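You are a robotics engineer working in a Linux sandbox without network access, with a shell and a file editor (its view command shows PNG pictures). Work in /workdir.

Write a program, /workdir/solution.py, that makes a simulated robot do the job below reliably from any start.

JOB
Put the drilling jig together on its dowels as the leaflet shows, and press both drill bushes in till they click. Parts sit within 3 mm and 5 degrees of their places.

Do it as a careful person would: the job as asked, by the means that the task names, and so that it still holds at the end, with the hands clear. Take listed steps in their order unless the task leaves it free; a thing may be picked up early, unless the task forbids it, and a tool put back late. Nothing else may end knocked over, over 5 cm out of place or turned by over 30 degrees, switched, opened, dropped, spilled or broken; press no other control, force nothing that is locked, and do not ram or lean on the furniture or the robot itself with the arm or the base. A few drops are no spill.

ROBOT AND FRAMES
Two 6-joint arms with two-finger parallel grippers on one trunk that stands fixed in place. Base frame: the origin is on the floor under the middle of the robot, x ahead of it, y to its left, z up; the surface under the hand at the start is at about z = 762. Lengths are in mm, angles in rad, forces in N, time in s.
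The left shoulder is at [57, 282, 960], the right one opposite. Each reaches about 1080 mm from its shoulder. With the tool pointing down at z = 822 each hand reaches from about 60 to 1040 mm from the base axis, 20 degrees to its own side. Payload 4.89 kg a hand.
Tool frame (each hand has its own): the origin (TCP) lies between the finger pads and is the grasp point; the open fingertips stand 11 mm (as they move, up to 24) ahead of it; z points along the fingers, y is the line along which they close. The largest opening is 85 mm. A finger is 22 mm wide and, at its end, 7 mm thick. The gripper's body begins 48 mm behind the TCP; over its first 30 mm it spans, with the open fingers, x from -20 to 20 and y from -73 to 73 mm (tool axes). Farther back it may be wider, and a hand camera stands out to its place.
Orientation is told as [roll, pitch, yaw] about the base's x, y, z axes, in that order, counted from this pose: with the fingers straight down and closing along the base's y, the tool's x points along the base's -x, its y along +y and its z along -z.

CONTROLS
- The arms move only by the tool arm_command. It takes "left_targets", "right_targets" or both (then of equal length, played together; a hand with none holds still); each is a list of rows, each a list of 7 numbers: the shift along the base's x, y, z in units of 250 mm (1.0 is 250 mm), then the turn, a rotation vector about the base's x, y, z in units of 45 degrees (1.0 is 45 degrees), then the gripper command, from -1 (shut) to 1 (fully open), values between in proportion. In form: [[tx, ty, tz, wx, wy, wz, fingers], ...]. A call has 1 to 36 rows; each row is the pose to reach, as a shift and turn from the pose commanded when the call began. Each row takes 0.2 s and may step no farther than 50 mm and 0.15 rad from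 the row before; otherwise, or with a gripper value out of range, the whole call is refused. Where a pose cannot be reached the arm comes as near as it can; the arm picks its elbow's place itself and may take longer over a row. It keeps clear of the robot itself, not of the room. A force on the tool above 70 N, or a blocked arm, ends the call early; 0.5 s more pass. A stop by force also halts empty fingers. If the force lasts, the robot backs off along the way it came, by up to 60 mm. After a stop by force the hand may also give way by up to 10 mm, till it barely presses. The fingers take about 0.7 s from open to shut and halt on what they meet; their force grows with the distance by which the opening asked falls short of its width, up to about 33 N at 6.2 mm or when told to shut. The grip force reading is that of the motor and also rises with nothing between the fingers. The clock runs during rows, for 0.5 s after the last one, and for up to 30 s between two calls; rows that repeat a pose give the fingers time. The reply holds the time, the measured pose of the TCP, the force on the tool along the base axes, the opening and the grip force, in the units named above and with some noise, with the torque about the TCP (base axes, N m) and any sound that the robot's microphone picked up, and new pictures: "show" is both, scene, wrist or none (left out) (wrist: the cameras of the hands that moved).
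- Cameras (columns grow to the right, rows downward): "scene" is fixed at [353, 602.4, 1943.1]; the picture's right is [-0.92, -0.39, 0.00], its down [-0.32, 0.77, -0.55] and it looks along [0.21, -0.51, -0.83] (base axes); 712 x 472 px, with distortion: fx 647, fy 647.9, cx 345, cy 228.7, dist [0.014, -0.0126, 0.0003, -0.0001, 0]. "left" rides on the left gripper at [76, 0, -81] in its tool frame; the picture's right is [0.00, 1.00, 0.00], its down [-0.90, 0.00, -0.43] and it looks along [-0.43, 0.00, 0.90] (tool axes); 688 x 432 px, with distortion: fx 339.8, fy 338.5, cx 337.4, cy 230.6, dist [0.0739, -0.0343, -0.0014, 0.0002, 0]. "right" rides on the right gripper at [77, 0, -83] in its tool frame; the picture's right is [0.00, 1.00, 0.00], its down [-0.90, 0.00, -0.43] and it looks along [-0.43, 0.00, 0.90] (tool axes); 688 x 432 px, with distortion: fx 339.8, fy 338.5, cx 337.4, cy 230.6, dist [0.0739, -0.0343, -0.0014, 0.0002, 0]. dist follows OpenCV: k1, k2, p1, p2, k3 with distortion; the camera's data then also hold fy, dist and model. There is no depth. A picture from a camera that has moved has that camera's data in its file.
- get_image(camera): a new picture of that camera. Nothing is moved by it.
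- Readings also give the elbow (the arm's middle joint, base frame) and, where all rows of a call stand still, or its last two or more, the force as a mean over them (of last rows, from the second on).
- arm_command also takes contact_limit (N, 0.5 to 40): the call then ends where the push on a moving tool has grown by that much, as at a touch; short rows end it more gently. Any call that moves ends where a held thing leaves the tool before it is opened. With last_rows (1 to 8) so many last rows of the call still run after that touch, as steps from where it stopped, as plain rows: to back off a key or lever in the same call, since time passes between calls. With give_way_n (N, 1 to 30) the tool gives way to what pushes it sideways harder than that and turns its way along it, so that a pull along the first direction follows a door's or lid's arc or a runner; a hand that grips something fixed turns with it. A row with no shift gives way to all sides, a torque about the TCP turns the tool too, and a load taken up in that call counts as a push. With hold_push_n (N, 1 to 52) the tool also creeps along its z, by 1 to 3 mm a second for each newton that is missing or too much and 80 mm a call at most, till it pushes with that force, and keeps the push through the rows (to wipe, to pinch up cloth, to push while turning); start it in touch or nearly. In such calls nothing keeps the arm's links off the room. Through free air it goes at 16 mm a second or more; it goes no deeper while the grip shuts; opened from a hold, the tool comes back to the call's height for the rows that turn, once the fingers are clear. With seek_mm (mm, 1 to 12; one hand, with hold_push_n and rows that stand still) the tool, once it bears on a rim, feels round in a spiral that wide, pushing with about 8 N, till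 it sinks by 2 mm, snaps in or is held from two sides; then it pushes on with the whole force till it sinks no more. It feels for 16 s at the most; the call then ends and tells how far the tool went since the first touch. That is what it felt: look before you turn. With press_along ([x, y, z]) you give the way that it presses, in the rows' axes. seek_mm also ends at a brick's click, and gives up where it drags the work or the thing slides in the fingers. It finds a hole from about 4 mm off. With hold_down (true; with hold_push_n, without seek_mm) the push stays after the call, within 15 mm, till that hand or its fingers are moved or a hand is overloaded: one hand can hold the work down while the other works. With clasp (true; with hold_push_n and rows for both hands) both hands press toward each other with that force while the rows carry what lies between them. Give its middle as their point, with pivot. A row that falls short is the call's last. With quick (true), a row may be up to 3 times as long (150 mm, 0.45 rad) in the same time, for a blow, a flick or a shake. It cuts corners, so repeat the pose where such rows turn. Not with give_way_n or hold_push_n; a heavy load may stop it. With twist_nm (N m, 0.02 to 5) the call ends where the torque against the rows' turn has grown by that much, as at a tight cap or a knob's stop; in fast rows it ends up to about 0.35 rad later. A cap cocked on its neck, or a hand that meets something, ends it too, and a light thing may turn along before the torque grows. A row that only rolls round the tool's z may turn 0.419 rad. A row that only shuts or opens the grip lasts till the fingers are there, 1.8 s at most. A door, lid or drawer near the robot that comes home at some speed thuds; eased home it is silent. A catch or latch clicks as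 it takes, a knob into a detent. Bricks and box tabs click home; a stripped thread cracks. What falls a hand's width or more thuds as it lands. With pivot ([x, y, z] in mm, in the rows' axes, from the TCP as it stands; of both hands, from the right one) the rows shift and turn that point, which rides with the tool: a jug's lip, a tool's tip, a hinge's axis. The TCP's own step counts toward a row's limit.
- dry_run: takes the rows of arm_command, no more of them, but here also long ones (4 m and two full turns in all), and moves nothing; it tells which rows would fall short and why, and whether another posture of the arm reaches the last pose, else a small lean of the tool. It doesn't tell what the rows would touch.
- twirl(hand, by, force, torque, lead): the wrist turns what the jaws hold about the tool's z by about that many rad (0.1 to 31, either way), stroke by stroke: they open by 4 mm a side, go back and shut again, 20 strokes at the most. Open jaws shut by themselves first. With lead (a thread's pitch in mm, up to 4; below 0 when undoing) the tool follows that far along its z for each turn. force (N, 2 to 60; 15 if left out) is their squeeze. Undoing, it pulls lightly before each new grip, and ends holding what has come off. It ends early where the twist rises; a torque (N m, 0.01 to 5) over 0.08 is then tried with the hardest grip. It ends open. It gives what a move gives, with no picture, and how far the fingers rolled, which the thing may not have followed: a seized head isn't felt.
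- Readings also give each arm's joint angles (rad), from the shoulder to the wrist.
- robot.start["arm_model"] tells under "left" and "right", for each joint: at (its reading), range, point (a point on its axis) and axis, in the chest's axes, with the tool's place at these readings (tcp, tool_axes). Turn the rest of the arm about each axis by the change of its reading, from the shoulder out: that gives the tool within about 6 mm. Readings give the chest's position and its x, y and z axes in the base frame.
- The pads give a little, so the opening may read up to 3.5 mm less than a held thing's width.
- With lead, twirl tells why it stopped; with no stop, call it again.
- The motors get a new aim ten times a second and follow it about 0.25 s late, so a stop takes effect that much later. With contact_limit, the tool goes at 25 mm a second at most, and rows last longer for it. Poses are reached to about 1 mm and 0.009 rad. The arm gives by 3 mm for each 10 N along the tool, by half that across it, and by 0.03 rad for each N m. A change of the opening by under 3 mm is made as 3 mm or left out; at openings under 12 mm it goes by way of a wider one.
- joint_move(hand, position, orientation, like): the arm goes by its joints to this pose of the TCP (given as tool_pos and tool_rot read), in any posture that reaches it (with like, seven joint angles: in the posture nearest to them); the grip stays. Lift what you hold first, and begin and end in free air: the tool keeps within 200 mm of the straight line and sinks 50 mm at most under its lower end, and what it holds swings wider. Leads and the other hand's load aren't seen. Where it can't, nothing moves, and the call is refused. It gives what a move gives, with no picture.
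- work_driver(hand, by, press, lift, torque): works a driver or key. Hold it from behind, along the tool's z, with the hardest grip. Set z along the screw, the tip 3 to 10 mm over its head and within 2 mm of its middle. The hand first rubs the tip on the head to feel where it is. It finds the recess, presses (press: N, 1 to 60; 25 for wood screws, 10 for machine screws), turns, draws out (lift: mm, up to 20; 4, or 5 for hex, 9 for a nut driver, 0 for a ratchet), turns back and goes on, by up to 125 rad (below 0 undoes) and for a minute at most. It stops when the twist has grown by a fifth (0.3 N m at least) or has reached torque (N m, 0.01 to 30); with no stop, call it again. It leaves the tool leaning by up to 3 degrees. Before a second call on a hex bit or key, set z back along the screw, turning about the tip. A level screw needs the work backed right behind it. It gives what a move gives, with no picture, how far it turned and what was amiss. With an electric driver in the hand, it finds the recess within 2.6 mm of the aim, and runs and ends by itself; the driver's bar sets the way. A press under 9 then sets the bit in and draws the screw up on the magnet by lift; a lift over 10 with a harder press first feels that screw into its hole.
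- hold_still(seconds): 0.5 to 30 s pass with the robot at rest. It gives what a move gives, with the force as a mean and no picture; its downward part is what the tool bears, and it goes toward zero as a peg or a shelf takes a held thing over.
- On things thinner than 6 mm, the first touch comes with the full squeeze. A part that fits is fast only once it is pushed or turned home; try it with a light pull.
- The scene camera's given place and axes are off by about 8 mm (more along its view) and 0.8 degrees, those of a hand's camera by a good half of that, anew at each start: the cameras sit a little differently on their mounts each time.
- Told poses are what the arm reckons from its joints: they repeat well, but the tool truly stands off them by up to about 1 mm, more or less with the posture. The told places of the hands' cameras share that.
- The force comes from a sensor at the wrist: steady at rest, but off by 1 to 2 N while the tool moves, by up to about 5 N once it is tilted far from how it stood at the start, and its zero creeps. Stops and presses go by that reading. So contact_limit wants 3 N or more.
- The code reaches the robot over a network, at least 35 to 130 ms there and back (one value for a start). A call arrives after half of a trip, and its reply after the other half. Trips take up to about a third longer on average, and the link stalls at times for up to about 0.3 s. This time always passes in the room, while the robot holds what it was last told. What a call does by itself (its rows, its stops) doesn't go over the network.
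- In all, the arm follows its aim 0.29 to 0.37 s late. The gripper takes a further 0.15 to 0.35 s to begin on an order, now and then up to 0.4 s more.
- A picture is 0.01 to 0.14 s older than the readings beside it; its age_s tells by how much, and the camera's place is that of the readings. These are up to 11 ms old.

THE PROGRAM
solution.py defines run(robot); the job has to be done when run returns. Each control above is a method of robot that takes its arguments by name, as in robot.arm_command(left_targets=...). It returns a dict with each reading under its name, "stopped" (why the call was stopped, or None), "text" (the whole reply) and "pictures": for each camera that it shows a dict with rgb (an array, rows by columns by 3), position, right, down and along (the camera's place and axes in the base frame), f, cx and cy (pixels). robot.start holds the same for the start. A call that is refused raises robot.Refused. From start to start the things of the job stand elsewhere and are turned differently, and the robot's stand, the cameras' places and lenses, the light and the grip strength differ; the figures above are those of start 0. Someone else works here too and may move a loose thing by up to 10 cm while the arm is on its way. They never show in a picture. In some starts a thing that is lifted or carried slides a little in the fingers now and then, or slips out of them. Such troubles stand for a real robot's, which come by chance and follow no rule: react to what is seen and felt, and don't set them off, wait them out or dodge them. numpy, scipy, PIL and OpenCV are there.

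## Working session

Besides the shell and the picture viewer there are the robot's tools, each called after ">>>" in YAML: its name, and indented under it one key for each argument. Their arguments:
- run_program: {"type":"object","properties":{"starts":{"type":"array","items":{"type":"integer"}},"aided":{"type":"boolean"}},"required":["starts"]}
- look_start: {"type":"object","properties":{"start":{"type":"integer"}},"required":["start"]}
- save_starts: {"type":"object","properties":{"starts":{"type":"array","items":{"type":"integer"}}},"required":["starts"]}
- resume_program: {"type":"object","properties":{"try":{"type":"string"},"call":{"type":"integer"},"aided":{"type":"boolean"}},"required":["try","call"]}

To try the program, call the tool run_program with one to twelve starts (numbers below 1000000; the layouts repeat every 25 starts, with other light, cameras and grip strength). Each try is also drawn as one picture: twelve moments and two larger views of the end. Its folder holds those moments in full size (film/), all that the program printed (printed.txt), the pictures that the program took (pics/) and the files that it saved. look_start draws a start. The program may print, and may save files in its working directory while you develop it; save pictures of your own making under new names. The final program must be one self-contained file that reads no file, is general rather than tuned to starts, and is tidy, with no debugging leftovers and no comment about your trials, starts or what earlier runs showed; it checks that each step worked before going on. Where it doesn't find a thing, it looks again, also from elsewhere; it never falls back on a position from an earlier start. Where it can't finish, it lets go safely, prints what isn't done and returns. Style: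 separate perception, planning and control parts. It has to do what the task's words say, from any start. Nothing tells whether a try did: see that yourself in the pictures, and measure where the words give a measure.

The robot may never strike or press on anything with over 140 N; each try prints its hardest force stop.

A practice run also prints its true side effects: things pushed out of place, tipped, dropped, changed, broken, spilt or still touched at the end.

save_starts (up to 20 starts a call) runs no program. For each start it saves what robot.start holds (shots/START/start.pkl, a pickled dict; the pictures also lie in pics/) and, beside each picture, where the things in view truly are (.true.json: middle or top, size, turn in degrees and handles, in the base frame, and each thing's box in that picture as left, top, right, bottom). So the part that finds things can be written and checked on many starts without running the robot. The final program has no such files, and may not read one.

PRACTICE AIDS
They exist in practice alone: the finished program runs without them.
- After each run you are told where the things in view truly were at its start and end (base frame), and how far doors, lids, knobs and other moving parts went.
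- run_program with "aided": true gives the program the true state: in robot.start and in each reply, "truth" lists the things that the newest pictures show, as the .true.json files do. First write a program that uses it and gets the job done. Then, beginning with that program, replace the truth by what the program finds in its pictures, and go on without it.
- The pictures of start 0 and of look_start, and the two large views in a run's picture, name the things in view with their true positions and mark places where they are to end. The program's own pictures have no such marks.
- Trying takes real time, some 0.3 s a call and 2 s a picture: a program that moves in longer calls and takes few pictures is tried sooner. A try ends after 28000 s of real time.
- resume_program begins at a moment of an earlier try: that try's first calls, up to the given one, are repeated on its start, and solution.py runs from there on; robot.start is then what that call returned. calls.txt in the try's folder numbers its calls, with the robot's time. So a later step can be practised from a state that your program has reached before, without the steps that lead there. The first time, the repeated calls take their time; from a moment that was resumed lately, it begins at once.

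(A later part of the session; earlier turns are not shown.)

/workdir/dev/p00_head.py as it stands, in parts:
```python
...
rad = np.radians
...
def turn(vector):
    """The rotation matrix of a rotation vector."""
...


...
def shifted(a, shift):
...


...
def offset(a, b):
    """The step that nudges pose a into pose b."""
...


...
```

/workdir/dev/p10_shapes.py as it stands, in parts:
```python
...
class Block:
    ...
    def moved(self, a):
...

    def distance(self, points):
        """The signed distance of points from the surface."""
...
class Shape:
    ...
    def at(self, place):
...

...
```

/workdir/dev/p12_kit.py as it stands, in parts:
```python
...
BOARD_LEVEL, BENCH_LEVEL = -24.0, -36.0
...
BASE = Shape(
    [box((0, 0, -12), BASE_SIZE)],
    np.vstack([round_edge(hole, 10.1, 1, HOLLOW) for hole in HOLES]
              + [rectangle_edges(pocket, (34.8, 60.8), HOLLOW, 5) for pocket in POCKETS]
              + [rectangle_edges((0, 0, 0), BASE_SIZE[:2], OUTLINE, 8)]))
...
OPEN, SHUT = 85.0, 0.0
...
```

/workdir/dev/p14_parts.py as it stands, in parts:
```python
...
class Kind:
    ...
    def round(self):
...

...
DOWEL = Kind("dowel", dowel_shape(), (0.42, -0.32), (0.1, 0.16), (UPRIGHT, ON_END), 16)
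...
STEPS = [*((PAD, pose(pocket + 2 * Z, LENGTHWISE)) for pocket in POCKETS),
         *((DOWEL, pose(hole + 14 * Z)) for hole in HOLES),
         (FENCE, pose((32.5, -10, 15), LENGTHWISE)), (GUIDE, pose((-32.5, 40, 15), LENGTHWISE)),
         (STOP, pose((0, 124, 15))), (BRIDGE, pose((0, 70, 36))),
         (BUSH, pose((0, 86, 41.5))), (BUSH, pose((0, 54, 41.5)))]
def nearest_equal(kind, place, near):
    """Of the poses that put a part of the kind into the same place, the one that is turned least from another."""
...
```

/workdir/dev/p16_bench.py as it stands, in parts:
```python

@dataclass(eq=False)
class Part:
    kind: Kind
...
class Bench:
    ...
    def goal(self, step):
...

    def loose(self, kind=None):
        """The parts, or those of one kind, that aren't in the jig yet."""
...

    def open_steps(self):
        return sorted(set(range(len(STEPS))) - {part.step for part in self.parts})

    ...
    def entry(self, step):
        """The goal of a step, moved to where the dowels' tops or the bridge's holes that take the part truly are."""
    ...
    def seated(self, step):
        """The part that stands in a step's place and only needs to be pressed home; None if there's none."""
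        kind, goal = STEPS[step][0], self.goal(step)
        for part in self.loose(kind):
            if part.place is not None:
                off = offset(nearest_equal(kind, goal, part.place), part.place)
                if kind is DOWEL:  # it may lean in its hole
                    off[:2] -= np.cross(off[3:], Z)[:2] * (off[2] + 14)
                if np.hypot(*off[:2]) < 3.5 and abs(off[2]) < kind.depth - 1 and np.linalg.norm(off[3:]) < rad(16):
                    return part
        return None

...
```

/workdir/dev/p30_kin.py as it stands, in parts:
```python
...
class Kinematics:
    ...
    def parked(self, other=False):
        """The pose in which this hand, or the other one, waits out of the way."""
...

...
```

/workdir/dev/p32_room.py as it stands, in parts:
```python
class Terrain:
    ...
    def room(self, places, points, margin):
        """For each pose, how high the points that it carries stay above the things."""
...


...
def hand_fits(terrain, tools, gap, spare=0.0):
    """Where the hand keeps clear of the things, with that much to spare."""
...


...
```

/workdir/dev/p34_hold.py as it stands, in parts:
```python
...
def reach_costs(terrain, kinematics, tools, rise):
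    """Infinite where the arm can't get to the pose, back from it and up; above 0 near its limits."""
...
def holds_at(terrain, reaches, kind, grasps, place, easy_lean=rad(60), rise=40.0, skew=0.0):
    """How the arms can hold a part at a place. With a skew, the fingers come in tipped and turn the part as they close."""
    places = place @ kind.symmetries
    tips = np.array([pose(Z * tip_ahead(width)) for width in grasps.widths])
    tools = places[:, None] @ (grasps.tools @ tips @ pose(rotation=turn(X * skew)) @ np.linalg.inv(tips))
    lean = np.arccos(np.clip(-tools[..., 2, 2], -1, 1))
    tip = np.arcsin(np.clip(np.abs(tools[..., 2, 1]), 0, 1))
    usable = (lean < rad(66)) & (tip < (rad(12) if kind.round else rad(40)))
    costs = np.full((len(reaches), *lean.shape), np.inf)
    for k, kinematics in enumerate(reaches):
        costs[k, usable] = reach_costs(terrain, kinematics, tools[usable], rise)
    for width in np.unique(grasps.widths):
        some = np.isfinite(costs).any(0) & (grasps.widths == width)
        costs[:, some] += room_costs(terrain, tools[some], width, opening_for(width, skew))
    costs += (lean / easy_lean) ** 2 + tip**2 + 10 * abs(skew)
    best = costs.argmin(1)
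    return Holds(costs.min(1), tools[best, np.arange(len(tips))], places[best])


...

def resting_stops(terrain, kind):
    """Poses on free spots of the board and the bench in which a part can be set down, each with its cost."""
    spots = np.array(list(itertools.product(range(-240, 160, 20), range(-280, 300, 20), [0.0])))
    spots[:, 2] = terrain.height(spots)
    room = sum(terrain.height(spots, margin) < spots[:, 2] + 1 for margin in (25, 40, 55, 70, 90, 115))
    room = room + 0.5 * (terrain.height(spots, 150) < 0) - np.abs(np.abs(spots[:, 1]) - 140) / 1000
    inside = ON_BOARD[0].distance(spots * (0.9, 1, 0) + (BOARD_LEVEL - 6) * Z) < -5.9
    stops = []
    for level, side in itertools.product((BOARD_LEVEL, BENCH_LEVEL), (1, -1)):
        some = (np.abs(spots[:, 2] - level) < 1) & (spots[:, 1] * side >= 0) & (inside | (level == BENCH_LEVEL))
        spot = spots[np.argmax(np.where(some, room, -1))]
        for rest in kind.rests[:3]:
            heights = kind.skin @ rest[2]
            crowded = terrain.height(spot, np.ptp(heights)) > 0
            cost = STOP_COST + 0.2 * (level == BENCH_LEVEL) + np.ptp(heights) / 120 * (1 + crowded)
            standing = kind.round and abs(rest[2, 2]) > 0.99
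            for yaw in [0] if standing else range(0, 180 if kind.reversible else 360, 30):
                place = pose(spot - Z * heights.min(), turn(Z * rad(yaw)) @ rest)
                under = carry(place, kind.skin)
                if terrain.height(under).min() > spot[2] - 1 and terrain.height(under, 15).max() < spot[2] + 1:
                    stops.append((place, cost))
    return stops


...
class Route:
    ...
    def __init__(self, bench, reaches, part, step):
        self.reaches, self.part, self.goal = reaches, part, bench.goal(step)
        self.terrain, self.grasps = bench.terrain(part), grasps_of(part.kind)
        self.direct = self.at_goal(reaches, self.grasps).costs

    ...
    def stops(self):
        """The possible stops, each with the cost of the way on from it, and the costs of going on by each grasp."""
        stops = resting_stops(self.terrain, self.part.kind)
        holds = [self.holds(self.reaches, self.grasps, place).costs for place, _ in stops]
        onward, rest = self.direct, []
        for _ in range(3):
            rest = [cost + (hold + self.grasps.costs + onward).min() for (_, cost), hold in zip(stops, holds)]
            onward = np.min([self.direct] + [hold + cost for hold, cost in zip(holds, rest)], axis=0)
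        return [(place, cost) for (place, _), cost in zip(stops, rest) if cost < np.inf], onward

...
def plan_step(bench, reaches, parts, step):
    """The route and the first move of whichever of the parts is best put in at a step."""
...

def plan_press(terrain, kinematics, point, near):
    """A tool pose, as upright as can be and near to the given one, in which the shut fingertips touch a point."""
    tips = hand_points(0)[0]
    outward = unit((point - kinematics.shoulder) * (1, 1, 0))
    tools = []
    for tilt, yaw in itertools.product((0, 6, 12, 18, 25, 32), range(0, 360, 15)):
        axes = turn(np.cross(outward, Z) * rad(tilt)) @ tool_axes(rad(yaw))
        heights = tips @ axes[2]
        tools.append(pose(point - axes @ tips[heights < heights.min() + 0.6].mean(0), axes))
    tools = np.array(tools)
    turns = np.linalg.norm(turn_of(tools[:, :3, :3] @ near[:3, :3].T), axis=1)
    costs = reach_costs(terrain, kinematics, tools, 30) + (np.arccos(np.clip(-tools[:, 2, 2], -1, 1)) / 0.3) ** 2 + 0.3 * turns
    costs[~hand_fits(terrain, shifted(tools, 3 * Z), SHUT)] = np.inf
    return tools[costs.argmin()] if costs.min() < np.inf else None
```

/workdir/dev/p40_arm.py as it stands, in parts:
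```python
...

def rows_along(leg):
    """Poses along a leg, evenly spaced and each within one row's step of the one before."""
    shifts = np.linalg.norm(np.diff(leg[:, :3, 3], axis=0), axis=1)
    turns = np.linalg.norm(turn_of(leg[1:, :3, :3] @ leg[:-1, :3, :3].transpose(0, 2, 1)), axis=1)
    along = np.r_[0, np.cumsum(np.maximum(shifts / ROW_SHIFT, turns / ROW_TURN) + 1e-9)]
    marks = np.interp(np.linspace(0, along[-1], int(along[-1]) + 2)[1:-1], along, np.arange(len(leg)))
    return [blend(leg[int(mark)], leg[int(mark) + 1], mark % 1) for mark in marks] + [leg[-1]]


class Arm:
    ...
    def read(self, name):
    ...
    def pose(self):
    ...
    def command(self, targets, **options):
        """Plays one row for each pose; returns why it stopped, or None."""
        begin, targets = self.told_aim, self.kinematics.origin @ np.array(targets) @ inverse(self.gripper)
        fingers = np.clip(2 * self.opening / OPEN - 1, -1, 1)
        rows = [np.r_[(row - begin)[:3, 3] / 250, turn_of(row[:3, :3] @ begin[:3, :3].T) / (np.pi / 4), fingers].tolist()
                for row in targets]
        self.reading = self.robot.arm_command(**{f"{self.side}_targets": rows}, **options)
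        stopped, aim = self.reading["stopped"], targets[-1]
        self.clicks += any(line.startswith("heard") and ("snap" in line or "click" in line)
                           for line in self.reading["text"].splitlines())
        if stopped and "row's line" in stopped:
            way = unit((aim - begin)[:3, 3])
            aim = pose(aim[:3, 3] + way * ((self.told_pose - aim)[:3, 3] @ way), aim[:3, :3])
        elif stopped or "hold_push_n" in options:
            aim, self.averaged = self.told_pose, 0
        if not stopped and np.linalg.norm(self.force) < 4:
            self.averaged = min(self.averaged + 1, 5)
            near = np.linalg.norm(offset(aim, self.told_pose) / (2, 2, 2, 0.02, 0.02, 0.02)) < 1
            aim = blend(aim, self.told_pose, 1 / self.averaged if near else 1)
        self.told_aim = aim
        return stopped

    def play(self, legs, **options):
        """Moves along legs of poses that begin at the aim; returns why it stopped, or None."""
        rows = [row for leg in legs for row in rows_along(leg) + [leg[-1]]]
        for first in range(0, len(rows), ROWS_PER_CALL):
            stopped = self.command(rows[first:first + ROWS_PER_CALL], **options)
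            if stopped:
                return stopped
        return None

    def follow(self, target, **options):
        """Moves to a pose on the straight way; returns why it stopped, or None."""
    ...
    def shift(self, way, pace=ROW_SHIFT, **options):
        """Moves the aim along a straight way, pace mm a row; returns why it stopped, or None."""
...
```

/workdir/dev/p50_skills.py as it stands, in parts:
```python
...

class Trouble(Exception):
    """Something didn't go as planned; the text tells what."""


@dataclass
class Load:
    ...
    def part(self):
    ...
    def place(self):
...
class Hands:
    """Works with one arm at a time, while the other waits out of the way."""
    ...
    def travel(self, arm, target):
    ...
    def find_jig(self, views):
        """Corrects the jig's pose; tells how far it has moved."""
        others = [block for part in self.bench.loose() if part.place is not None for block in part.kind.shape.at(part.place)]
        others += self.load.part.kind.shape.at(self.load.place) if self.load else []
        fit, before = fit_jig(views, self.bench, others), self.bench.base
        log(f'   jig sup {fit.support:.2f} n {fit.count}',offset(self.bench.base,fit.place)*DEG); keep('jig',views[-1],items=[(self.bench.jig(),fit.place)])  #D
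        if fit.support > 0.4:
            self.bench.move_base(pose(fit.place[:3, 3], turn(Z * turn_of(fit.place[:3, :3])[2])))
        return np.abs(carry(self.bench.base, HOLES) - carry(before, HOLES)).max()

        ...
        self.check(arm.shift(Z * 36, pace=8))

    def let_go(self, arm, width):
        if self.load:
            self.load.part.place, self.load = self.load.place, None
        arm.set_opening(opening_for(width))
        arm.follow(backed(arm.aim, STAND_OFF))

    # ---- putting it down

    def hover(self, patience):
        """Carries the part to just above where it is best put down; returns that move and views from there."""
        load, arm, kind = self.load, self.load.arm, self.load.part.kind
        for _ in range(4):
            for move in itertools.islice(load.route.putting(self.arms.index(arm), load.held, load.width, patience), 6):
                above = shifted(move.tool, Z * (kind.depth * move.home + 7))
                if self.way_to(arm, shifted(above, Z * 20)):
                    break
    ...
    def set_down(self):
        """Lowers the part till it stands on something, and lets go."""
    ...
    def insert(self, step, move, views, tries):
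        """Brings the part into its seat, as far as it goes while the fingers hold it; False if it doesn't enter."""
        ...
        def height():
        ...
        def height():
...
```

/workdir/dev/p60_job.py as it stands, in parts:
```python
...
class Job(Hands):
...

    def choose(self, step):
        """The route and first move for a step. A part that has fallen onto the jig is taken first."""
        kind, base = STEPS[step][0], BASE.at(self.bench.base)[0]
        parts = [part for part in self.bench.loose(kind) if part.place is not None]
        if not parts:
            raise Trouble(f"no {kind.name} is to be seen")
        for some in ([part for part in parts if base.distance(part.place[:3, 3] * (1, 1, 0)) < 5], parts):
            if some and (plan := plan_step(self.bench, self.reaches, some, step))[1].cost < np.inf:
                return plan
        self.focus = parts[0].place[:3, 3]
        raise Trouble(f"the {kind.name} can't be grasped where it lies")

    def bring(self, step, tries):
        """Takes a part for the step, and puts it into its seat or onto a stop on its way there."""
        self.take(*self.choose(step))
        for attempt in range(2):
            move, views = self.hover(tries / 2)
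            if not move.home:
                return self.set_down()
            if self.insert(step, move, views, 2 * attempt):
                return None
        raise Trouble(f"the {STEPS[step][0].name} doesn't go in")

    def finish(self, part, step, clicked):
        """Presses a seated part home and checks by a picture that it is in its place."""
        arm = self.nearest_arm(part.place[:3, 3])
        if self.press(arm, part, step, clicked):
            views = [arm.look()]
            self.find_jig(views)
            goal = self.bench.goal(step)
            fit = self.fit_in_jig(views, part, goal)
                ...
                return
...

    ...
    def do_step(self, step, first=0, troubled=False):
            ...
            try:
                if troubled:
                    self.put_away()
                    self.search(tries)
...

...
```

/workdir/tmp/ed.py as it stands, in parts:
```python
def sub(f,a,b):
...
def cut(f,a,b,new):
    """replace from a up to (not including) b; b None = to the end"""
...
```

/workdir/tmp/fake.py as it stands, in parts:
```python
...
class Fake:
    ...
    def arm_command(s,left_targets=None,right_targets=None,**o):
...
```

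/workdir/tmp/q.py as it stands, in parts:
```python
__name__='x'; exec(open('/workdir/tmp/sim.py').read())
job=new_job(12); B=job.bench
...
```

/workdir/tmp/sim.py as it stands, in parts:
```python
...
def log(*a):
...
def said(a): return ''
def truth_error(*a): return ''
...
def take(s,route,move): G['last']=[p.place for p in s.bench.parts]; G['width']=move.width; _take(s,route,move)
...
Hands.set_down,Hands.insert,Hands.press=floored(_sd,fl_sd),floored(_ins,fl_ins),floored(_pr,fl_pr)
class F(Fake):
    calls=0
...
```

```bash
cd /workdir; cat > tmp/e.py <<'EOF'
exec(open('/workdir/tmp/ed.py').read())
sub('p34_hold.py','''    usable = (lean < rad(66)) & (tip < (rad(12) if kind.round else rad(40)))
''','''    by_girth = kind.round & (np.abs(grasps.tools[:, 2, 1]) < 0.5)
    usable = (lean < rad(66)) & (tip < np.where(by_girth, rad(12), rad(40)))
''')
sub('p34_hold.py','def resting_stops(terrain, kind):','def resting_stops(terrain, base, kind):')
sub('p34_hold.py','ON_BOARD[0].distance(spots * (0.9, 1, 0) + (BOARD_LEVEL - 6) * Z) < -5.9','ON_BOARD[0].moved(base).distance(spots * (0.9, 1, 0) + (BOARD_LEVEL - 6) * Z) < -5.9')
sub('p34_hold.py','resting_stops(self.terrain, self.part.kind)','resting_stops(self.terrain, self.base, self.part.kind)')
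sub('p34_hold.py','self.reaches, self.part, self.goal = reaches, part, bench.goal(step)','self.reaches, self.part, self.base, self.goal = reaches, part, bench.base, bench.goal(step)')
open('/workdir/dev/p34_hold.py','a').write('''

def plan_drag(bench, reaches, part):
    """The hand, its pose on a part's top and the shift that draw the part into the open; None if there are none."""
    terrain, skin, middle = bench.terrain(part), part.kind.skin, part.place[:3, 3]
    sunk = min(terrain.room(part.place[None], skin, 0)[0], 0) - 1
    top = middle + Z * (100 - min(block.entry(middle + 100 * Z, -Z) for block in part.kind.shape.at(part.place)))

    def cost(way):
        places = np.array([shifted(part.place, way * share) for share in np.linspace(0.2, 1, 5)])
        if terrain.room(places, skin, 0).min() < sunk:
            return np.inf
        clear = sum(terrain.room(places[-1:], skin, margin)[0] > sunk for margin in (4, 8, 12, 17, 23, 30, 40))
        return np.linalg.norm(way) / 40 - clear + (terrain.height(middle) - terrain.height(middle + way)) / 6

    ways = [length * turn(Z * rad(angle))[0] for angle in range(0, 360, 30) for length in (20, 35, 50)]
    hands = sorted(range(len(reaches)), key=lambda hand: np.linalg.norm(reaches[hand].shoulder - middle))
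    for way, hand in itertools.product(sorted((way for way in ways if cost(way) < np.inf), key=cost)[:8], hands):
        tool = plan_press(terrain, reaches[hand], top, reaches[hand].parked(), way)
        if tool is not None:
            return hand, tool, way
    return None
''')
sub('p34_hold.py','''def plan_press(terrain, kinematics, point, near):
    """A tool pose, as upright as can be and near to the given one, in which the shut fingertips touch a point."""
''','''def plan_press(terrain, kinematics, point, near, way=np.zeros(3)):
    """A tool pose, as upright as can be and near to the given one, in which the shut fingertips touch a point.

    The hand has room to go the given way from there. None if there's no such pose.
    """
''')
cut('p34_hold.py','    costs = reach_costs(terrain, kinematics, tools, 30) + (np.arccos(np.clip(-tools','    return tools[costs.argmin()]','''    costs = (np.arccos(np.clip(-tools[:, 2, 2], -1, 1)) / 0.3) ** 2 + 0.3 * turns
    for there in (tools, shifted(tools, way)):
        costs += np.where(hand_fits(terrain, shifted(there, 3 * Z), SHUT), reach_costs(terrain, kinematics, there, 30) / 2, np.inf)
''')
sub('p50_skills.py','''    # ---- putting it down
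''','''    def drag(self, part):
        """Draws a part that can't be grasped into the open, with the shut fingertips on its top."""
        self.focus = part.place[:3, 3]
        plan = plan_drag(self.bench, self.reaches, part)
        if plan is None:
            raise Trouble(f"the {part.kind.name} can't be grasped where it lies")
        hand, tool, way = plan
        arm = self.arms[hand]
        arm.opening = SHUT
        self.travel(arm, shifted(tool, Z * 24))
        log('  drag',part.kind.name,arm.side,way,truth_error(arm,part.kind,part.place))  #D
        if arm.shift(-Z * 30, pace=2, contact_limit=4):
            arm.shift(way, pace=3, hold_push_n=6, press_along=[0, 0, -1])
        log('   dragged',arm.force,said(arm),truth_error(arm,part.kind,part.place))  #D
        part.place = None
        arm.shift(Z * 40)

    # ---- putting it down
''')
sub('p40_arm.py','''        self.reading = self.robot.arm_command(**{f"{self.side}_targets": rows}, **options)
''','''        try:
            self.reading = self.robot.arm_command(**{f"{self.side}_targets": rows}, **options)
        except self.robot.Refused as refusal:
            raise Trouble(f"a move was refused ({refusal})") from refusal
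''')
cut('p50_skills.py','class Trouble(Exception):','@dataclass\nclass Load','')
sub('p40_arm.py','def rows_along(leg):','''class Trouble(Exception):
    """Something didn't go as planned; the text tells what."""


def rows_along(leg):''')
cut('p60_job.py','    def choose(self, step):','    def finish(','''    def choose(self, step):
        """The best route and first move for a step. A part that has fallen onto the jig is taken first."""
        kind, base = STEPS[step][0], BASE.at(self.bench.base)[0]
        parts = self.bench.known(kind)
        if not parts:
            raise Trouble(f"no {kind.name} is to be seen")
        fallen = [part for part in parts if base.distance(part.place[:3, 3] * (1, 1, 0)) < 5]
        if fallen and (plan := plan_step(self.bench, self.reaches, fallen, step))[1].cost < np.inf:
            return plan
        return plan_step(self.bench, self.reaches, parts, step)

    def bring(self, step, tries):
        """Brings a part into the step's seat, or at least a stage nearer to it."""
        route, move = self.choose(step)
        if move.cost == np.inf:
            return self.drag(route.part)
        self.take(route, move)
        for attempt in range(2):
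            move, views = self.hover(tries / 2)
            if not move.home:
                return self.set_down()
            if self.insert(step, move, views, 2 * attempt):
                return None
        raise Trouble(f"the {STEPS[step][0].name} doesn't go in")

''')
sub('p60_job.py','                if troubled:\n','                if troubled or not self.bench.known(STEPS[step][0]):\n')
sub('p16_bench.py','    def open_steps(self):','''    def known(self, kind=None):
        """Those of the loose parts whose place is known."""
        return [part for part in self.loose(kind) if part.place is not None]

    def open_steps(self):''')
sub('p50_skills.py','for part in self.bench.loose() if part.place is not None for block','for part in self.bench.known() for block')
cut('p16_bench.py','        for part in self.loose(kind):\n            if part.place is not None:','        return None\n\n    def move_base','''        for part in self.known(kind):
            off = offset(nearest_equal(kind, goal, part.place), part.place)
            if kind is DOWEL:  # it may lean in its hole
                off[:2] -= np.cross(off[3:], Z)[:2] * (off[2] + 14)
            if np.hypot(*off[:2]) < 3.5 and abs(off[2]) < kind.depth - 1 and np.linalg.norm(off[3:]) < rad(16):
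                return part
''')
s=open('/workdir/tmp/sim.py').read()
s=s.replace("class F(Fake)","""def drag(s,part):
    plan=plan_drag(s.bench,s.reaches,part); OUT.append(f'drag{plan and plan[2].round()}')
    if plan is None: raise Trouble('no drag')
    part.place=shifted(part.place,plan[2]); part.place[2,3]-=s.bench.terrain(part).room(part.place[None],part.kind.skin,0)[0]
Hands.drag=drag
class F(Fake)""")
open('/workdir/tmp/sim.py','w').write(s)
EOF
python tmp/e.py; ./build.sh dev; export OMP_NUM_THREADS=1 OPENBLAS_NUM_THREADS=1; (timeout 400 python tmp/sim.py 7 8 > tmp/s1.txt 2>&1 &  timeout 400 python tmp/sim.py 12 18 > tmp/s2.txt 2>&1; wait); cat tmp/s1.txt tmp/s2.txt | cut -c1-330
```

```text
2226 solution.py
7 cpu 54 sim 348 |0 r0 >0 |1 r0 >0 |2 r0 >0 |3 l0 >0 |4 l0 >0 |5 l0 >0 |6 l0 >0 |7 l0 >0 |8 l30 >30 |9 l0 >0 |10 r0 >0 |11 r0 >0 |12 r0 >0 |13 l15 s0 + r60 >30
8 cpu 55 sim 345 |0 r0 >0 |1 r0 >0 |2 r0 >0 |3 l0 >0 |4 l0 >0 |5 l0 >0 |6 l0 >0 |7 l0 >0 |8 l0 >0 |9 l0 >0 |10 l0 >0 |11 r0 >0 |12 r0 >0 |13 l14 s0 + r60 >30
12 cpu 56 sim 346 |0 r0 >0 |1 l35 >0 |2 r0 >0 |3 l0 >0 |4 l0 >0 |5 l0 >0 |6 l0 >0 |7 l0 >0 |8 r15 >15 |9 l0 >0 |10 drag[35.  0.  0.] + r0 >0 |11 r0 >0 |12 l0 >0 |13 r0 >0
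18 cpu 60 sim 347 |0 r0 >0 |1 l0 >0 |2 r15 >15 |3 l0 >0 |4 l0 >0 |5 l0 >0 |6 l0 >0 |7 l0 >0 |8 l32k >30 |9 l15 >15 |10 l11k >0 |11 r15 >15 |12 r15 >15 |13 r15 s0 + r60 >30
```

>>> run_program:
  starts: [26,29,44,37,32,33,43,28,75,35,41,30]
  aided: true

```text
start 26: the program ran to its end; ended at 916 s after 464 calls; force stops 0; side effects: none; picture: runs/015_start26/film.png
truly, at the start (base frame, mm): backing pad middle [673.0, -389.0, 781.0], turned -158.0 degrees; backing pad middle [715.0, -267.0, 784.0], turned 175.0 degrees; long dowel middle [660.0, 210.0, 804.0], turned -90.0 degrees; long dowel middle [660.0, 168.0, 804.0], turned -90.0 degrees; long dowel middle [660.0, 126.0, 804.0], turned -90.0 degrees; long dowel middle [715.0, 210.0, 804.0], turned -90.0 degrees; long dowel middle [715.0, 168.0, 804.0], turned -90.0 degrees; long dowel middle [715.0, 126.0, 804.0], turned -90.0 degrees; long fence middle [865.0, -50.0, 789.0], turned -90.0 degrees; short guide middle [565.0, 83.0, 775.0], turned 86.0 degrees; end stop middle [813.0, -70.0, 789.0], turned -90.0 degrees; bush bridge middle [898.0, -367.0, 780.0], turned 179.0 degrees; drill bush middle [777.0, -389.0, 773.0], turned 28.0 degrees; drill bush middle [864.0, -213.0, 784.0], turned 163.0 degrees; drill bit middle [850.0, 381.0, 826.0], turned -90.0 degrees; jig base middle [715.0, -70.0, 786.0], turned -90.0 degrees
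truly, at the end (base frame, mm): backing pad middle [716.0, 0.0, 800.0], turned -90.0 degrees; backing pad middle [715.0, -155.0, 800.0], turned -90.0 degrees; long dowel middle [683.0, 55.0, 812.0], turned -105.0 degrees; long dowel middle [683.0, 1.0, 812.0], turned -34.0 degrees; long dowel middle [748.0, -160.0, 812.0], turned -148.0 degrees; long dowel middle [683.0, -59.0, 812.0], turned -123.0 degrees; long dowel middle [748.0, 54.0, 812.0], turned -57.0 degrees; long dowel middle [748.0, 0.0, 812.0], turned -33.0 degrees; long fence middle [748.0, -80.0, 813.0], turned -90.0 degrees; short guide middle [683.0, -29.0, 813.0], turned -90.0 degrees; end stop middle [716.0, 54.0, 813.0], turned 179.0 degrees; bush bridge middle [716.0, 2.0, 834.0], turned -91.0 degrees; drill bush middle [716.0, 18.0, 840.0], turned 58.0 degrees; drill bush middle [715.0, -14.0, 840.0], turned -138.0 degrees
truly, parts that move: extraction switch turns from 0 (shut) to 90 (open) degrees: 0 at the start, 0 to 0 on the way, 0 at the end

start 29: the program did not end by itself; ended at 275 s after 129 calls; force stops 0; side effects: none; picture: runs/015_start29/film.png
truly, at the start (base frame, mm): backing pad middle [722.0, -173.0, 784.0], turned 103.0 degrees; backing pad middle [778.0, -215.0, 784.0], turned -90.0 degrees; long dowel middle [660.0, 310.0, 804.0], turned -90.0 degrees; long dowel middle [660.0, 268.0, 804.0], turned -90.0 degrees; long dowel middle [660.0, 226.0, 804.0], turned -90.0 degrees; long dowel middle [715.0, 310.0, 804.0], turned -90.0 degrees; long dowel middle [715.0, 268.0, 804.0], turned -90.0 degrees; long dowel middle [715.0, 226.0, 804.0], turned -90.0 degrees; long fence middle [865.0, 50.0, 789.0], turned -90.0 degrees; short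 guide middle [878.0, 279.0, 789.0], turned -169.0 degrees; end stop middle [776.0, -316.0, 775.0], turned 176.0 degrees; bush bridge middle [846.0, -131.0, 780.0], turned 92.0 degrees; drill bush middle [858.0, -277.0, 784.0], turned 118.0 degrees; drill bush middle [801.0, -58.0, 784.0], turned 64.0 degrees; jig base middle [715.0, 30.0, 786.0], turned -90.0 degrees; drilling jig board middle [750.0, 30.0, 778.0], turned -90.0 degrees
truly, at the end (base frame, mm): backing pad middle [715.0, 100.0, 800.0], turned 90.0 degrees; backing pad middle [715.0, -55.0, 800.0], turned -90.0 degrees; long dowel middle [660.0, 310.0, 804.0], turned -90.0 degrees; long dowel middle [660.0, 268.0, 804.0], turned -90.0 degrees; long dowel middle [660.0, 226.0, 804.0], turned -90.0 degrees; long dowel middle [715.0, 310.0, 804.0], turned -90.0 degrees; long dowel middle [715.0, 268.0, 804.0], turned -90.0 degrees; long dowel middle [747.0, -60.0, 812.0], turned -31.0 degrees; long fence middle [865.0, 50.0, 789.0], turned -90.0 degrees; short guide middle [878.0, 279.0, 789.0], turned -169.0 degrees; end stop middle [776.0, -316.0, 775.0], turned 176.0 degrees; bush bridge middle [846.0, -131.0, 780.0], turned 92.0 degrees; drill bush middle [858.0, -277.0, 784.0], turned 118.0 degrees; drill bush middle [801.0, -58.0, 784.0], turned 64.0 degrees; jig base middle [715.0, 30.0, 786.0], turned -90.0 degrees; drilling jig board middle [750.0, 30.0, 778.0], turned -90.0 degrees
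truly, parts that move: extraction switch turns from 0 (shut) to 90 (open) degrees: 0 at the start, 0 to 0 on the way, 0 at the end

start 44: the program ran to its end; ended at 947 s after 502 calls; force stops 0; side effects: none; picture: runs/015_start44/film.png
truly, at the start (base frame, mm): backing pad middle [903.0, -207.0, 784.0], turned -173.0 degrees; backing pad middle [886.0, -295.0, 784.0], turned -67.0 degrees; long dowel middle [760.0, 260.0, 804.0], turned -90.0 degrees; long dowel middle [760.0, 218.0, 804.0], turned -90.0 degrees; long dowel middle [760.0, 176.0, 804.0], turned -90.0 degrees; long dowel middle [815.0, 260.0, 804.0], turned -90.0 degrees; long dowel middle [815.0, 218.0, 804.0], turned -90.0 degrees; long dowel middle [815.0, 176.0, 804.0], turned -90.0 degrees; long fence middle [665.0, 115.0, 775.0], turned -88.0 degrees; short guide middle [930.0, 210.0, 789.0], turned -149.0 degrees; end stop middle [955.0, 97.0, 789.0], turned 138.0 degrees; bush bridge middle [993.0, -335.0, 779.0], turned -160.0 degrees; drill bush middle [921.0, -140.0, 784.0], turned -18.0 degrees; drill bush middle [961.0, -255.0, 784.0], turned -69.0 degrees; jig base middle [815.0, -20.0, 786.0], turned -90.0 degrees
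truly, at the end (base frame, mm): backing pad middle [815.0, 50.0, 800.0], turned -90.0 degrees; backing pad middle [815.0, -105.0, 800.0], turned -90.0 degrees; long dowel middle [848.0, 103.0, 812.0], turned -105.0 degrees; long dowel middle [848.0, 50.0, 812.0], turned -33.0 degrees; long dowel middle [848.0, -111.0, 812.0], turned -123.0 degrees; long dowel middle [783.0, 49.0, 812.0], turned -90.0 degrees; long dowel middle [783.0, -11.0, 812.0], turned -46.0 degrees; long dowel middle [783.0, 103.0, 812.0], turned -75.0 degrees; long fence middle [847.0, -30.0, 813.0], turned -90.0 degrees; short guide middle [783.0, 19.0, 813.0], turned 90.0 degrees; end stop middle [816.0, 103.0, 813.0], turned 180.0 degrees; bush bridge middle [815.0, 50.0, 834.0], turned -90.0 degrees; drill bush middle [815.0, 66.0, 840.0], turned -4.0 degrees; drill bush middle [815.0, 34.0, 840.0], turned -9.0 degrees
truly, parts that move: extraction switch turns from 0 (shut) to 90 (open) degrees: 0 at the start, 0 to 0 on the way, 0 at the end

start 37: the program ran to its end; ended at 957 s after 499 calls; force stops 0; side effects: none; picture: runs/015_start37/film.png
truly, at the start (base frame, mm): backing pad middle [759.0, -273.0, 784.0], turned -178.0 degrees; backing pad middle [639.0, -121.0, 779.0], turned 88.0 degrees; long dowel middle [710.0, 210.0, 804.0], turned -90.0 degrees; long dowel middle [710.0, 168.0, 804.0], turned -90.0 degrees; long dowel middle [710.0, 126.0, 804.0], turned -90.0 degrees; long dowel middle [765.0, 210.0, 804.0], turned -90.0 degrees; long dowel middle [765.0, 168.0, 804.0], turned -90.0 degrees; long dowel middle [765.0, 126.0, 804.0], turned -90.0 degrees; long fence middle [915.0, -50.0, 789.0], turned -90.0 degrees; short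 guide middle [931.0, 202.0, 789.0], turned 15.0 degrees; end stop middle [848.0, -68.0, 789.0], turned -90.0 degrees; bush bridge middle [946.0, -357.0, 780.0], turned 83.0 degrees; drill bush middle [681.0, -37.0, 784.0], turned -155.0 degrees; drill bush middle [729.0, -331.0, 784.0], turned -135.0 degrees; drill bit middle [900.0, 381.0, 826.0], turned -90.0 degrees; jig base middle [765.0, -70.0, 786.0], turned -90.0 degrees
truly, at the end (base frame, mm): backing pad middle [765.0, -156.0, 800.0], turned -90.0 degrees; backing pad middle [765.0, -1.0, 800.0], turned 90.0 degrees; long dowel middle [733.0, 54.0, 812.0], turned -120.0 degrees; long dowel middle [732.0, 0.0, 812.0], turned -33.0 degrees; long dowel middle [797.0, -161.0, 812.0], turned -147.0 degrees; long dowel middle [798.0, 54.0, 812.0], turned -105.0 degrees; long dowel middle [797.0, -1.0, 812.0], turned -34.0 degrees; long dowel middle [733.0, -61.0, 812.0], turned -105.0 degrees; long fence middle [797.0, -81.0, 813.0], turned -90.0 degrees; short guide middle [733.0, -30.0, 813.0], turned -89.0 degrees; end stop middle [765.0, 54.0, 813.0], turned 180.0 degrees; bush bridge middle [764.0, 0.0, 834.0], turned 89.0 degrees; drill bush middle [764.0, 16.0, 840.0], turned -159.0 degrees; drill bush middle [764.0, -16.0, 840.0], turned -67.0 degrees
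truly, parts that move: extraction switch turns from 0 (shut) to 90 (open) degrees: 0 at the start, 0 to 0 on the way, 0 at the end; drill power switch turns from 0 (shut) to 90 (open) degrees: 0 at the start, 0 to 0 on the way, 0 at the end
Step 12: the bush bridge slipped out of the fingers.

start 32: the program ran to its end; ended at 1001 s after 498 calls; force stops 0; side effects: none; picture: runs/015_start32/film.png
truly, at the start (base frame, mm): backing pad middle [763.0, -287.0, 784.0], turned 11.0 degrees; backing pad middle [786.0, -213.0, 784.0], turned -117.0 degrees; long dowel middle [710.0, 260.0, 804.0], turned -90.0 degrees; long dowel middle [710.0, 218.0, 804.0], turned -90.0 degrees; long dowel middle [710.0, 176.0, 804.0], turned -90.0 degrees; long dowel middle [765.0, 260.0, 804.0], turned -90.0 degrees; long dowel middle [765.0, 218.0, 804.0], turned -90.0 degrees; long dowel middle [765.0, 176.0, 804.0], turned -90.0 degrees; long fence middle [915.0, 0.0, 789.0], turned -90.0 degrees; short guide middle [828.0, 260.0, 789.0], turned 82.0 degrees; end stop middle [863.0, -20.0, 789.0], turned -90.0 degrees; bush bridge middle [908.0, -245.0, 780.0], turned 0.0 degrees; drill bush middle [638.0, -25.0, 772.0], turned 100.0 degrees; drill bush middle [854.0, -135.0, 784.0], turned 162.0 degrees; jig base middle [765.0, -20.0, 786.0], turned -90.0 degrees; drilling jig board middle [800.0, -20.0, 778.0], turned -90.0 degrees
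truly, at the end (base frame, mm): backing pad middle [766.0, -105.0, 800.0], turned 90.0 degrees; backing pad middle [766.0, 49.0, 800.0], turned -90.0 degrees; long dowel middle [733.0, 103.0, 812.0], turned -90.0 degrees; long dowel middle [733.0, 49.0, 812.0], turned -33.0 degrees; long dowel middle [798.0, -110.0, 812.0], turned -149.0 degrees; long dowel middle [733.0, -11.0, 812.0], turned -120.0 degrees; long dowel middle [798.0, 103.0, 812.0], turned -30.0 degrees; long dowel middle [798.0, 49.0, 812.0], turned -34.0 degrees; long fence middle [798.0, -30.0, 813.0], turned -90.0 degrees; short guide middle [734.0, 19.0, 813.0], turned -90.0 degrees; end stop middle [766.0, 103.0, 813.0], turned -180.0 degrees; bush bridge middle [766.0, 48.0, 834.0], turned -89.0 degrees; drill bush middle [766.0, 32.0, 840.0], turned -127.0 degrees; drill bush middle [766.0, 64.0, 840.0], turned 178.0 degrees
truly, parts that move: extraction switch turns from 0 (shut) to 90 (open) degrees: 0 at the start, 0 to 0 on the way, 0 at the end
Step 12: the bush bridge slipped out of the fingers.
Step 12: the bush bridge slipped out of the fingers.

start 33: the program ran to its end; ended at 943 s after 460 calls; force stops 0; side effects: none; picture: runs/015_start33/film.png
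truly, at the start (base frame, mm): backing pad middle [860.0, -189.0, 784.0], turned 163.0 degrees; backing pad middle [846.0, -126.0, 784.0], turned 180.0 degrees; long dowel middle [660.0, 260.0, 804.0], turned -90.0 degrees; long dowel middle [660.0, 218.0, 804.0], turned -90.0 degrees; long dowel middle [660.0, 176.0, 804.0], turned -90.0 degrees; long dowel middle [715.0, 260.0, 804.0], turned -90.0 degrees; long dowel middle [715.0, 218.0, 804.0], turned -90.0 degrees; long dowel middle [715.0, 176.0, 804.0], turned -90.0 degrees; long fence middle [863.0, 64.0, 789.0], turned -90.0 degrees; short guide middle [813.0, 250.0, 789.0], turned -170.0 degrees; end stop middle [608.0, -148.0, 789.0], turned -100.0 degrees; bush bridge middle [879.0, -295.0, 780.0], turned 75.0 degrees; drill bush middle [587.0, 3.0, 772.0], turned 52.0 degrees; drill bush middle [796.0, -243.0, 784.0], turned -71.0 degrees; jig base middle [715.0, -20.0, 786.0], turned -90.0 degrees
truly, at the end (base frame, mm): backing pad middle [716.0, -106.0, 800.0], turned -90.0 degrees; backing pad middle [716.0, 49.0, 800.0], turned -90.0 degrees; long dowel middle [683.0, 103.0, 812.0], turned -105.0 degrees; long dowel middle [683.0, 49.0, 812.0], turned -33.0 degrees; long dowel middle [748.0, -111.0, 812.0], turned -147.0 degrees; long dowel middle [683.0, -11.0, 812.0], turned -123.0 degrees; long dowel middle [748.0, 104.0, 812.0], turned -31.0 degrees; long dowel middle [748.0, 49.0, 812.0], turned -33.0 degrees; long fence middle [748.0, -32.0, 813.0], turned -90.0 degrees; short guide middle [683.0, 19.0, 813.0], turned 91.0 degrees; end stop middle [716.0, 103.0, 813.0], turned 0.0 degrees; bush bridge middle [715.0, 48.0, 834.0], turned 90.0 degrees; drill bush middle [715.0, 32.0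, 840.0], turned -125.0 degrees; drill bush middle [715.0, 64.0, 840.0], turned -41.0 degrees
truly, parts that move: extraction switch turns from 0 (shut) to 90 (open) degrees: 0 at the start, 0 to 0 on the way, 0 at the end
Step 14: the fingers met something on their way to the drill bush.

start 43: the program ran to its end; ended at 931 s after 469 calls; force stops 0; side effects: none; picture: runs/015_start43/film.png
truly, at the start (base frame, mm): backing pad middle [788.0, -223.0, 784.0], turned -95.0 degrees; backing pad middle [723.0, -4.0, 784.0], turned 82.0 degrees; long dowel middle [760.0, 260.0, 804.0], turned -90.0 degrees; long dowel middle [760.0, 218.0, 804.0], turned -90.0 degrees; long dowel middle [760.0, 176.0, 804.0], turned -90.0 degrees; long dowel middle [815.0, 260.0, 804.0], turned -90.0 degrees; long dowel middle [815.0, 218.0, 804.0], turned -90.0 degrees; long dowel middle [815.0, 176.0, 804.0], turned -90.0 degrees; long fence middle [965.0, 0.0, 789.0], turned -90.0 degrees; short guide middle [965.0, 285.0, 789.0], turned 163.0 degrees; end stop middle [979.0, 192.0, 789.0], turned -102.0 degrees; bush bridge middle [958.0, -245.0, 780.0], turned 0.0 degrees; drill bush middle [934.0, -322.0, 784.0], turned -64.0 degrees; drill bush middle [688.0, -158.0, 772.0], turned 99.0 degrees; jig base middle [815.0, -20.0, 786.0], turned -90.0 degrees; drill bit middle [950.0, 431.0, 826.0], turned -90.0 degrees
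truly, at the end (base frame, mm): backing pad middle [815.0, -105.0, 800.0], turned -90.0 degrees; backing pad middle [815.0, 49.0, 800.0], turned 90.0 degrees; long dowel middle [848.0, 104.0, 812.0], turned -104.0 degrees; long dowel middle [848.0, 50.0, 812.0], turned -34.0 degrees; long dowel middle [848.0, -110.0, 812.0], turned -146.0 degrees; long dowel middle [783.0, 49.0, 812.0], turned -90.0 degrees; long dowel middle [783.0, -11.0, 812.0], turned -45.0 degrees; long dowel middle [783.0, 104.0, 812.0], turned -75.0 degrees; long fence middle [848.0, -30.0, 813.0], turned -90.0 degrees; short guide middle [783.0, 19.0, 813.0], turned 90.0 degrees; end stop middle [816.0, 104.0, 813.0], turned -180.0 degrees; bush bridge middle [815.0, 50.0, 834.0], turned -89.0 degrees; drill bush middle [815.0, 66.0, 840.0], turned -34.0 degrees; drill bush middle [815.0, 34.0, 840.0], turned -129.0 degrees
truly, parts that move: extraction switch turns from 0 (shut) to 90 (open) degrees: 0 at the start, 0 to 0 on the way, 0 at the end; drill power switch turns from 0 (shut) to 90 (open) degrees: 0 at the start, 0 to 0 on the way, 0 at the end

start 28: the program did not end by itself; ended at 110 s after 75 calls; force stops 0; side effects: none; picture: runs/015_start28/film.png
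truly, at the start (base frame, mm): backing pad middle [1012.0, -411.0, 780.0], turned -118.0 degrees; backing pad middle [819.0, -314.0, 784.0], turned 95.0 degrees; long dowel middle [760.0, 160.0, 804.0], turned -90.0 degrees; long dowel middle [760.0, 118.0, 804.0], turned -90.0 degrees; long dowel middle [760.0, 76.0, 804.0], turned -90.0 degrees; long dowel middle [815.0, 160.0, 804.0], turned -90.0 degrees; long dowel middle [815.0, 118.0, 804.0], turned -90.0 degrees; long dowel middle [815.0, 76.0, 804.0], turned -90.0 degrees; long fence middle [940.0, -306.0, 789.0], turned 96.0 degrees; short guide middle [957.0, 55.0, 789.0], turned -107.0 degrees; end stop middle [687.0, -35.0, 786.0], turned 131.0 degrees; bush bridge middle [713.0, -249.0, 780.0], turned 5.0 degrees; drill bush middle [653.0, -327.0, 772.0], turned -51.0 degrees; drill bush middle [774.0, -341.0, 784.0], turned 95.0 degrees; jig base middle [815.0, -120.0, 786.0], turned -90.0 degrees
truly, at the end (base frame, mm): backing pad middle [1012.0, -411.0, 780.0], turned -118.0 degrees; backing pad middle [819.0, -314.0, 784.0], turned 95.0 degrees; long dowel middle [760.0, 160.0, 804.0], turned -90.0 degrees; long dowel middle [760.0, 118.0, 804.0], turned -90.0 degrees; long dowel middle [760.0, 76.0, 804.0], turned -90.0 degrees; long dowel middle [815.0, 160.0, 804.0], turned -90.0 degrees; long dowel middle [815.0, 118.0, 804.0], turned -90.0 degrees; long dowel middle [815.0, 76.0, 804.0], turned -90.0 degrees; long fence middle [940.0, -306.0, 789.0], turned 96.0 degrees; short guide middle [957.0, 55.0, 789.0], turned -107.0 degrees; end stop middle [687.0, -35.0, 786.0], turned 131.0 degrees; bush bridge middle [713.0, -249.0, 780.0], turned 5.0 degrees; drill bush middle [653.0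, -327.0, 772.0], turned -51.0 degrees; drill bush middle [774.0, -341.0, 784.0], turned 95.0 degrees; drill bit middle [950.0, 331.0, 826.0], turned -90.0 degrees; drill bit middle [950.0, 383.0, 826.0], turned -90.0 degrees
truly, parts that move: extraction switch turns from 0 (shut) to 90 (open) degrees: 0 at the start, 0 to 0 on the way, 0 at the end

start 75: the program did not end by itself; ended at 203 s after 103 calls; force stops 0; side effects: none; picture: runs/015_start75/film.png
truly, at the start (base frame, mm): backing pad middle [588.0, -177.0, 781.0], turned 20.0 degrees; backing pad middle [697.0, -350.0, 784.0], turned 142.0 degrees; long dowel middle [660.0, 210.0, 804.0], turned -90.0 degrees; long dowel middle [660.0, 168.0, 804.0], turned -90.0 degrees; long dowel middle [660.0, 126.0, 804.0], turned -90.0 degrees; long dowel middle [715.0, 210.0, 804.0], turned -90.0 degrees; long dowel middle [715.0, 168.0, 804.0], turned -90.0 degrees; long dowel middle [715.0, 126.0, 804.0], turned -90.0 degrees; long fence middle [865.0, -50.0, 789.0], turned -90.0 degrees; short guide middle [796.0, 228.0, 789.0], turned 119.0 degrees; end stop middle [813.0, -70.0, 789.0], turned -90.0 degrees; bush bridge middle [858.0, -295.0, 780.0], turned 0.0 degrees; drill bush middle [695.0, -282.0, 784.0], turned 81.0 degrees; drill bush middle [790.0, -408.0, 772.0], turned 2.0 degrees; drill bit middle [850.0, 381.0, 826.0], turned -90.0 degrees; drill bit middle [850.0, 433.0, 826.0], turned -90.0 degrees
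truly, at the end (base frame, mm): backing pad middle [715.0, 0.0, 800.0], turned -90.0 degrees; backing pad middle [715.0, -155.0, 800.0], turned -91.0 degrees; long dowel middle [660.0, 210.0, 804.0], turned -90.0 degrees; long dowel middle [660.0, 168.0, 804.0], turned -90.0 degrees; long dowel middle [660.0, 126.0, 804.0], turned -90.0 degrees; long dowel middle [715.0, 168.0, 804.0], turned -90.0 degrees; long fence middle [865.0, -50.0, 789.0], turned -90.0 degrees; short guide middle [796.0, 228.0, 789.0], turned 119.0 degrees; end stop middle [813.0, -70.0, 789.0], turned -90.0 degrees; bush bridge middle [858.0, -295.0, 780.0], turned 0.0 degrees; drill bush middle [695.0, -282.0, 784.0], turned 81.0 degrees; drill bush middle [790.0, -408.0, 772.0], turned 2.0 degrees; jig base middle [715.0, -70.0, 786.0], turned -90.0 degrees; drilling jig board middle [750.0, -70.0, 778.0], turned -90.0 degrees; drilling jig leaflet middle [990.0, -70.0, 905.0], turned -90.0 degrees; extraction switch middle [975.0, 248.0, 808.0], turned to 0.0 degrees (shut 0.0, open 90.0)
truly, parts that move: extraction switch turns from 0 (shut) to 90 (open) degrees: 0 at the start, 0 to 0 on the way, 0 at the end

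start 35: the program did not end by itself; ended at 179 s after 103 calls; force stops 0; side effects: none; picture: runs/015_start35/film.png
truly, at the start (base frame, mm): backing pad middle [692.0, -59.0, 782.0], turned -163.0 degrees; backing pad middle [879.0, -125.0, 784.0], turned 122.0 degrees; long dowel middle [760.0, 360.0, 804.0], turned -90.0 degrees; long dowel middle [760.0, 318.0, 804.0], turned -90.0 degrees; long dowel middle [760.0, 276.0, 804.0], turned -90.0 degrees; long dowel middle [815.0, 360.0, 804.0], turned -90.0 degrees; long dowel middle [815.0, 318.0, 804.0], turned -90.0 degrees; long dowel middle [815.0, 276.0, 804.0], turned -90.0 degrees; long fence middle [965.0, 100.0, 789.0], turned -90.0 degrees; short guide middle [910.0, 305.0, 789.0], turned -90.0 degrees; end stop middle [970.0, 345.0, 789.0], turned -61.0 degrees; bush bridge middle [958.0, -145.0, 780.0], turned 0.0 degrees; drill bush middle [891.0, -271.0, 772.0], turned -172.0 degrees; drill bush middle [766.0, -225.0, 785.0], turned 88.0 degrees; jig base middle [815.0, 80.0, 786.0], turned -90.0 degrees; drilling jig board middle [850.0, 80.0, 778.0], turned -90.0 degrees
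truly, at the end (base frame, mm): backing pad middle [815.0, 150.0, 800.0], turned 90.0 degrees; backing pad middle [814.0, -5.0, 800.0], turned 90.0 degrees; long dowel middle [760.0, 360.0, 804.0], turned -90.0 degrees; long dowel middle [760.0, 318.0, 804.0], turned -90.0 degrees; long dowel middle [760.0, 276.0, 804.0], turned -90.0 degrees; long dowel middle [815.0, 360.0, 804.0], turned -90.0 degrees; long dowel middle [815.0, 318.0, 804.0], turned -90.0 degrees; long dowel middle [815.0, 276.0, 804.0], turned -90.0 degrees; long fence middle [965.0, 100.0, 789.0], turned -90.0 degrees; short guide middle [910.0, 305.0, 789.0], turned -90.0 degrees; end stop middle [970.0, 345.0, 789.0], turned -61.0 degrees; bush bridge middle [958.0, -145.0, 780.0], turned 0.0 degrees; drill bush middle [891.0, -271.0, 772.0], turned -172.0 degrees; drill bush middle [766.0, -225.0, 784.0], turned 88.0 degrees; jig base middle [815.0, 80.0, 786.0], turned -90.0 degrees; drilling jig board middle [850.0, 80.0, 778.0], turned -90.0 degrees
truly, parts that move: extraction switch turns from 0 (shut) to 90 (open) degrees: 0 at the start, 0 to 0 on the way, 0 at the end

start 41: the program ran to its end; ended at 973 s after 493 calls; force stops 0; side effects: none; picture: runs/015_start41/film.png
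truly, at the start (base frame, mm): backing pad middle [701.0, -313.0, 784.0], turned -63.0 degrees; backing pad middle [778.0, -315.0, 784.0], turned -90.0 degrees; long dowel middle [660.0, 210.0, 804.0], turned -90.0 degrees; long dowel middle [660.0, 168.0, 804.0], turned -90.0 degrees; long dowel middle [660.0, 126.0, 804.0], turned -90.0 degrees; long dowel middle [715.0, 210.0, 804.0], turned -90.0 degrees; long dowel middle [715.0, 168.0, 804.0], turned -90.0 degrees; long dowel middle [715.0, 126.0, 804.0], turned -90.0 degrees; long fence middle [865.0, -50.0, 789.0], turned -90.0 degrees; short guide middle [791.0, 199.0, 789.0], turned -127.0 degrees; end stop middle [611.0, -109.0, 789.0], turned -106.0 degrees; bush bridge middle [868.0, -351.0, 780.0], turned 26.0 degrees; drill bush middle [685.0, -423.0, 772.0], turned -55.0 degrees; drill bush middle [799.0, -156.0, 784.0], turned -151.0 degrees; drill bit middle [850.0, 381.0, 826.0], turned -90.0 degrees; drill bit middle [850.0, 433.0, 826.0], turned -90.0 degrees
truly, at the end (base frame, mm): backing pad middle [715.0, 0.0, 800.0], turned -90.0 degrees; backing pad middle [715.0, -155.0, 800.0], turned -90.0 degrees; long dowel middle [683.0, 55.0, 812.0], turned -105.0 degrees; long dowel middle [683.0, 0.0, 812.0], turned -26.0 degrees; long dowel middle [748.0, -159.0, 812.0], turned -146.0 degrees; long dowel middle [683.0, -60.0, 812.0], turned -121.0 degrees; long dowel middle [748.0, 55.0, 812.0], turned -61.0 degrees; long dowel middle [748.0, 1.0, 812.0], turned -26.0 degrees; long fence middle [748.0, -79.0, 813.0], turned -90.0 degrees; short guide middle [683.0, -30.0, 813.0], turned 90.0 degrees; end stop middle [716.0, 54.0, 813.0], turned 0.0 degrees; bush bridge middle [716.0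, 1.0, 834.0], turned 91.0 degrees; drill bush middle [716.0, -15.0, 840.0], turned -159.0 degrees; drill bush middle [715.0, 17.0, 840.0], turned -144.0 degrees
truly, parts that move: extraction switch turns from 0 (shut) to 90 (open) degrees: 0 at the start, 0 to 0 on the way, 0 at the end
Step 14: the drill bush isn't where it was.

start 30: the program ran to its end; ended at 952 s after 477 calls; force stops 0; side effects: none; picture: runs/015_start30/film.png
truly, at the start (base frame, mm): backing pad middle [747.0, -352.0, 784.0], turned -23.0 degrees; backing pad middle [845.0, -375.0, 784.0], turned -95.0 degrees; long dowel middle [710.0, 210.0, 804.0], turned -90.0 degrees; long dowel middle [710.0, 168.0, 804.0], turned -90.0 degrees; long dowel middle [710.0, 126.0, 804.0], turned -90.0 degrees; long dowel middle [765.0, 210.0, 804.0], turned -90.0 degrees; long dowel middle [765.0, 168.0, 804.0], turned -90.0 degrees; long dowel middle [765.0, 126.0, 804.0], turned -90.0 degrees; long fence middle [915.0, -50.0, 789.0], turned -90.0 degrees; short guide middle [854.0, 228.0, 789.0], turned -132.0 degrees; end stop middle [863.0, -70.0, 789.0], turned -90.0 degrees; bush bridge middle [855.0, -273.0, 780.0], turned 180.0 degrees; drill bush middle [903.0, -396.0, 772.0], turned 1.0 degrees; drill bush middle [655.0, -229.0, 784.0], turned 110.0 degrees; jig base middle [765.0, -70.0, 786.0], turned -90.0 degrees; drill bit middle [900.0, 381.0, 826.0], turned -90.0 degrees
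truly, at the end (base frame, mm): backing pad middle [766.0, 0.0, 800.0], turned 90.0 degrees; backing pad middle [765.0, -155.0, 800.0], turned -90.0 degrees; long dowel middle [733.0, 54.0, 812.0], turned -105.0 degrees; long dowel middle [733.0, 0.0, 812.0], turned -26.0 degrees; long dowel middle [798.0, -160.0, 812.0], turned -147.0 degrees; long dowel middle [798.0, 54.0, 812.0], turned -120.0 degrees; long dowel middle [798.0, 0.0, 812.0], turned -33.0 degrees; long dowel middle [733.0, -60.0, 812.0], turned -105.0 degrees; long fence middle [798.0, -81.0, 813.0], turned -90.0 degrees; short guide middle [733.0, -30.0, 813.0], turned 90.0 degrees; end stop middle [766.0, 54.0, 813.0], turned -180.0 degrees; bush bridge middle [767.0, 0.0, 834.0], turned 90.0 degrees; drill bush middle [767.0, -16.0, 840.0], turned -93.0 degrees; drill bush middle [767.0, 16.0, 840.0], turned 140.0 degrees
truly, parts that move: extraction switch turns from 0 (shut) to 90 (open) degrees: 0 at the start, 0 to 0 on the way, 0 at the end
Step 14: the drill bush isn't where it was.
```

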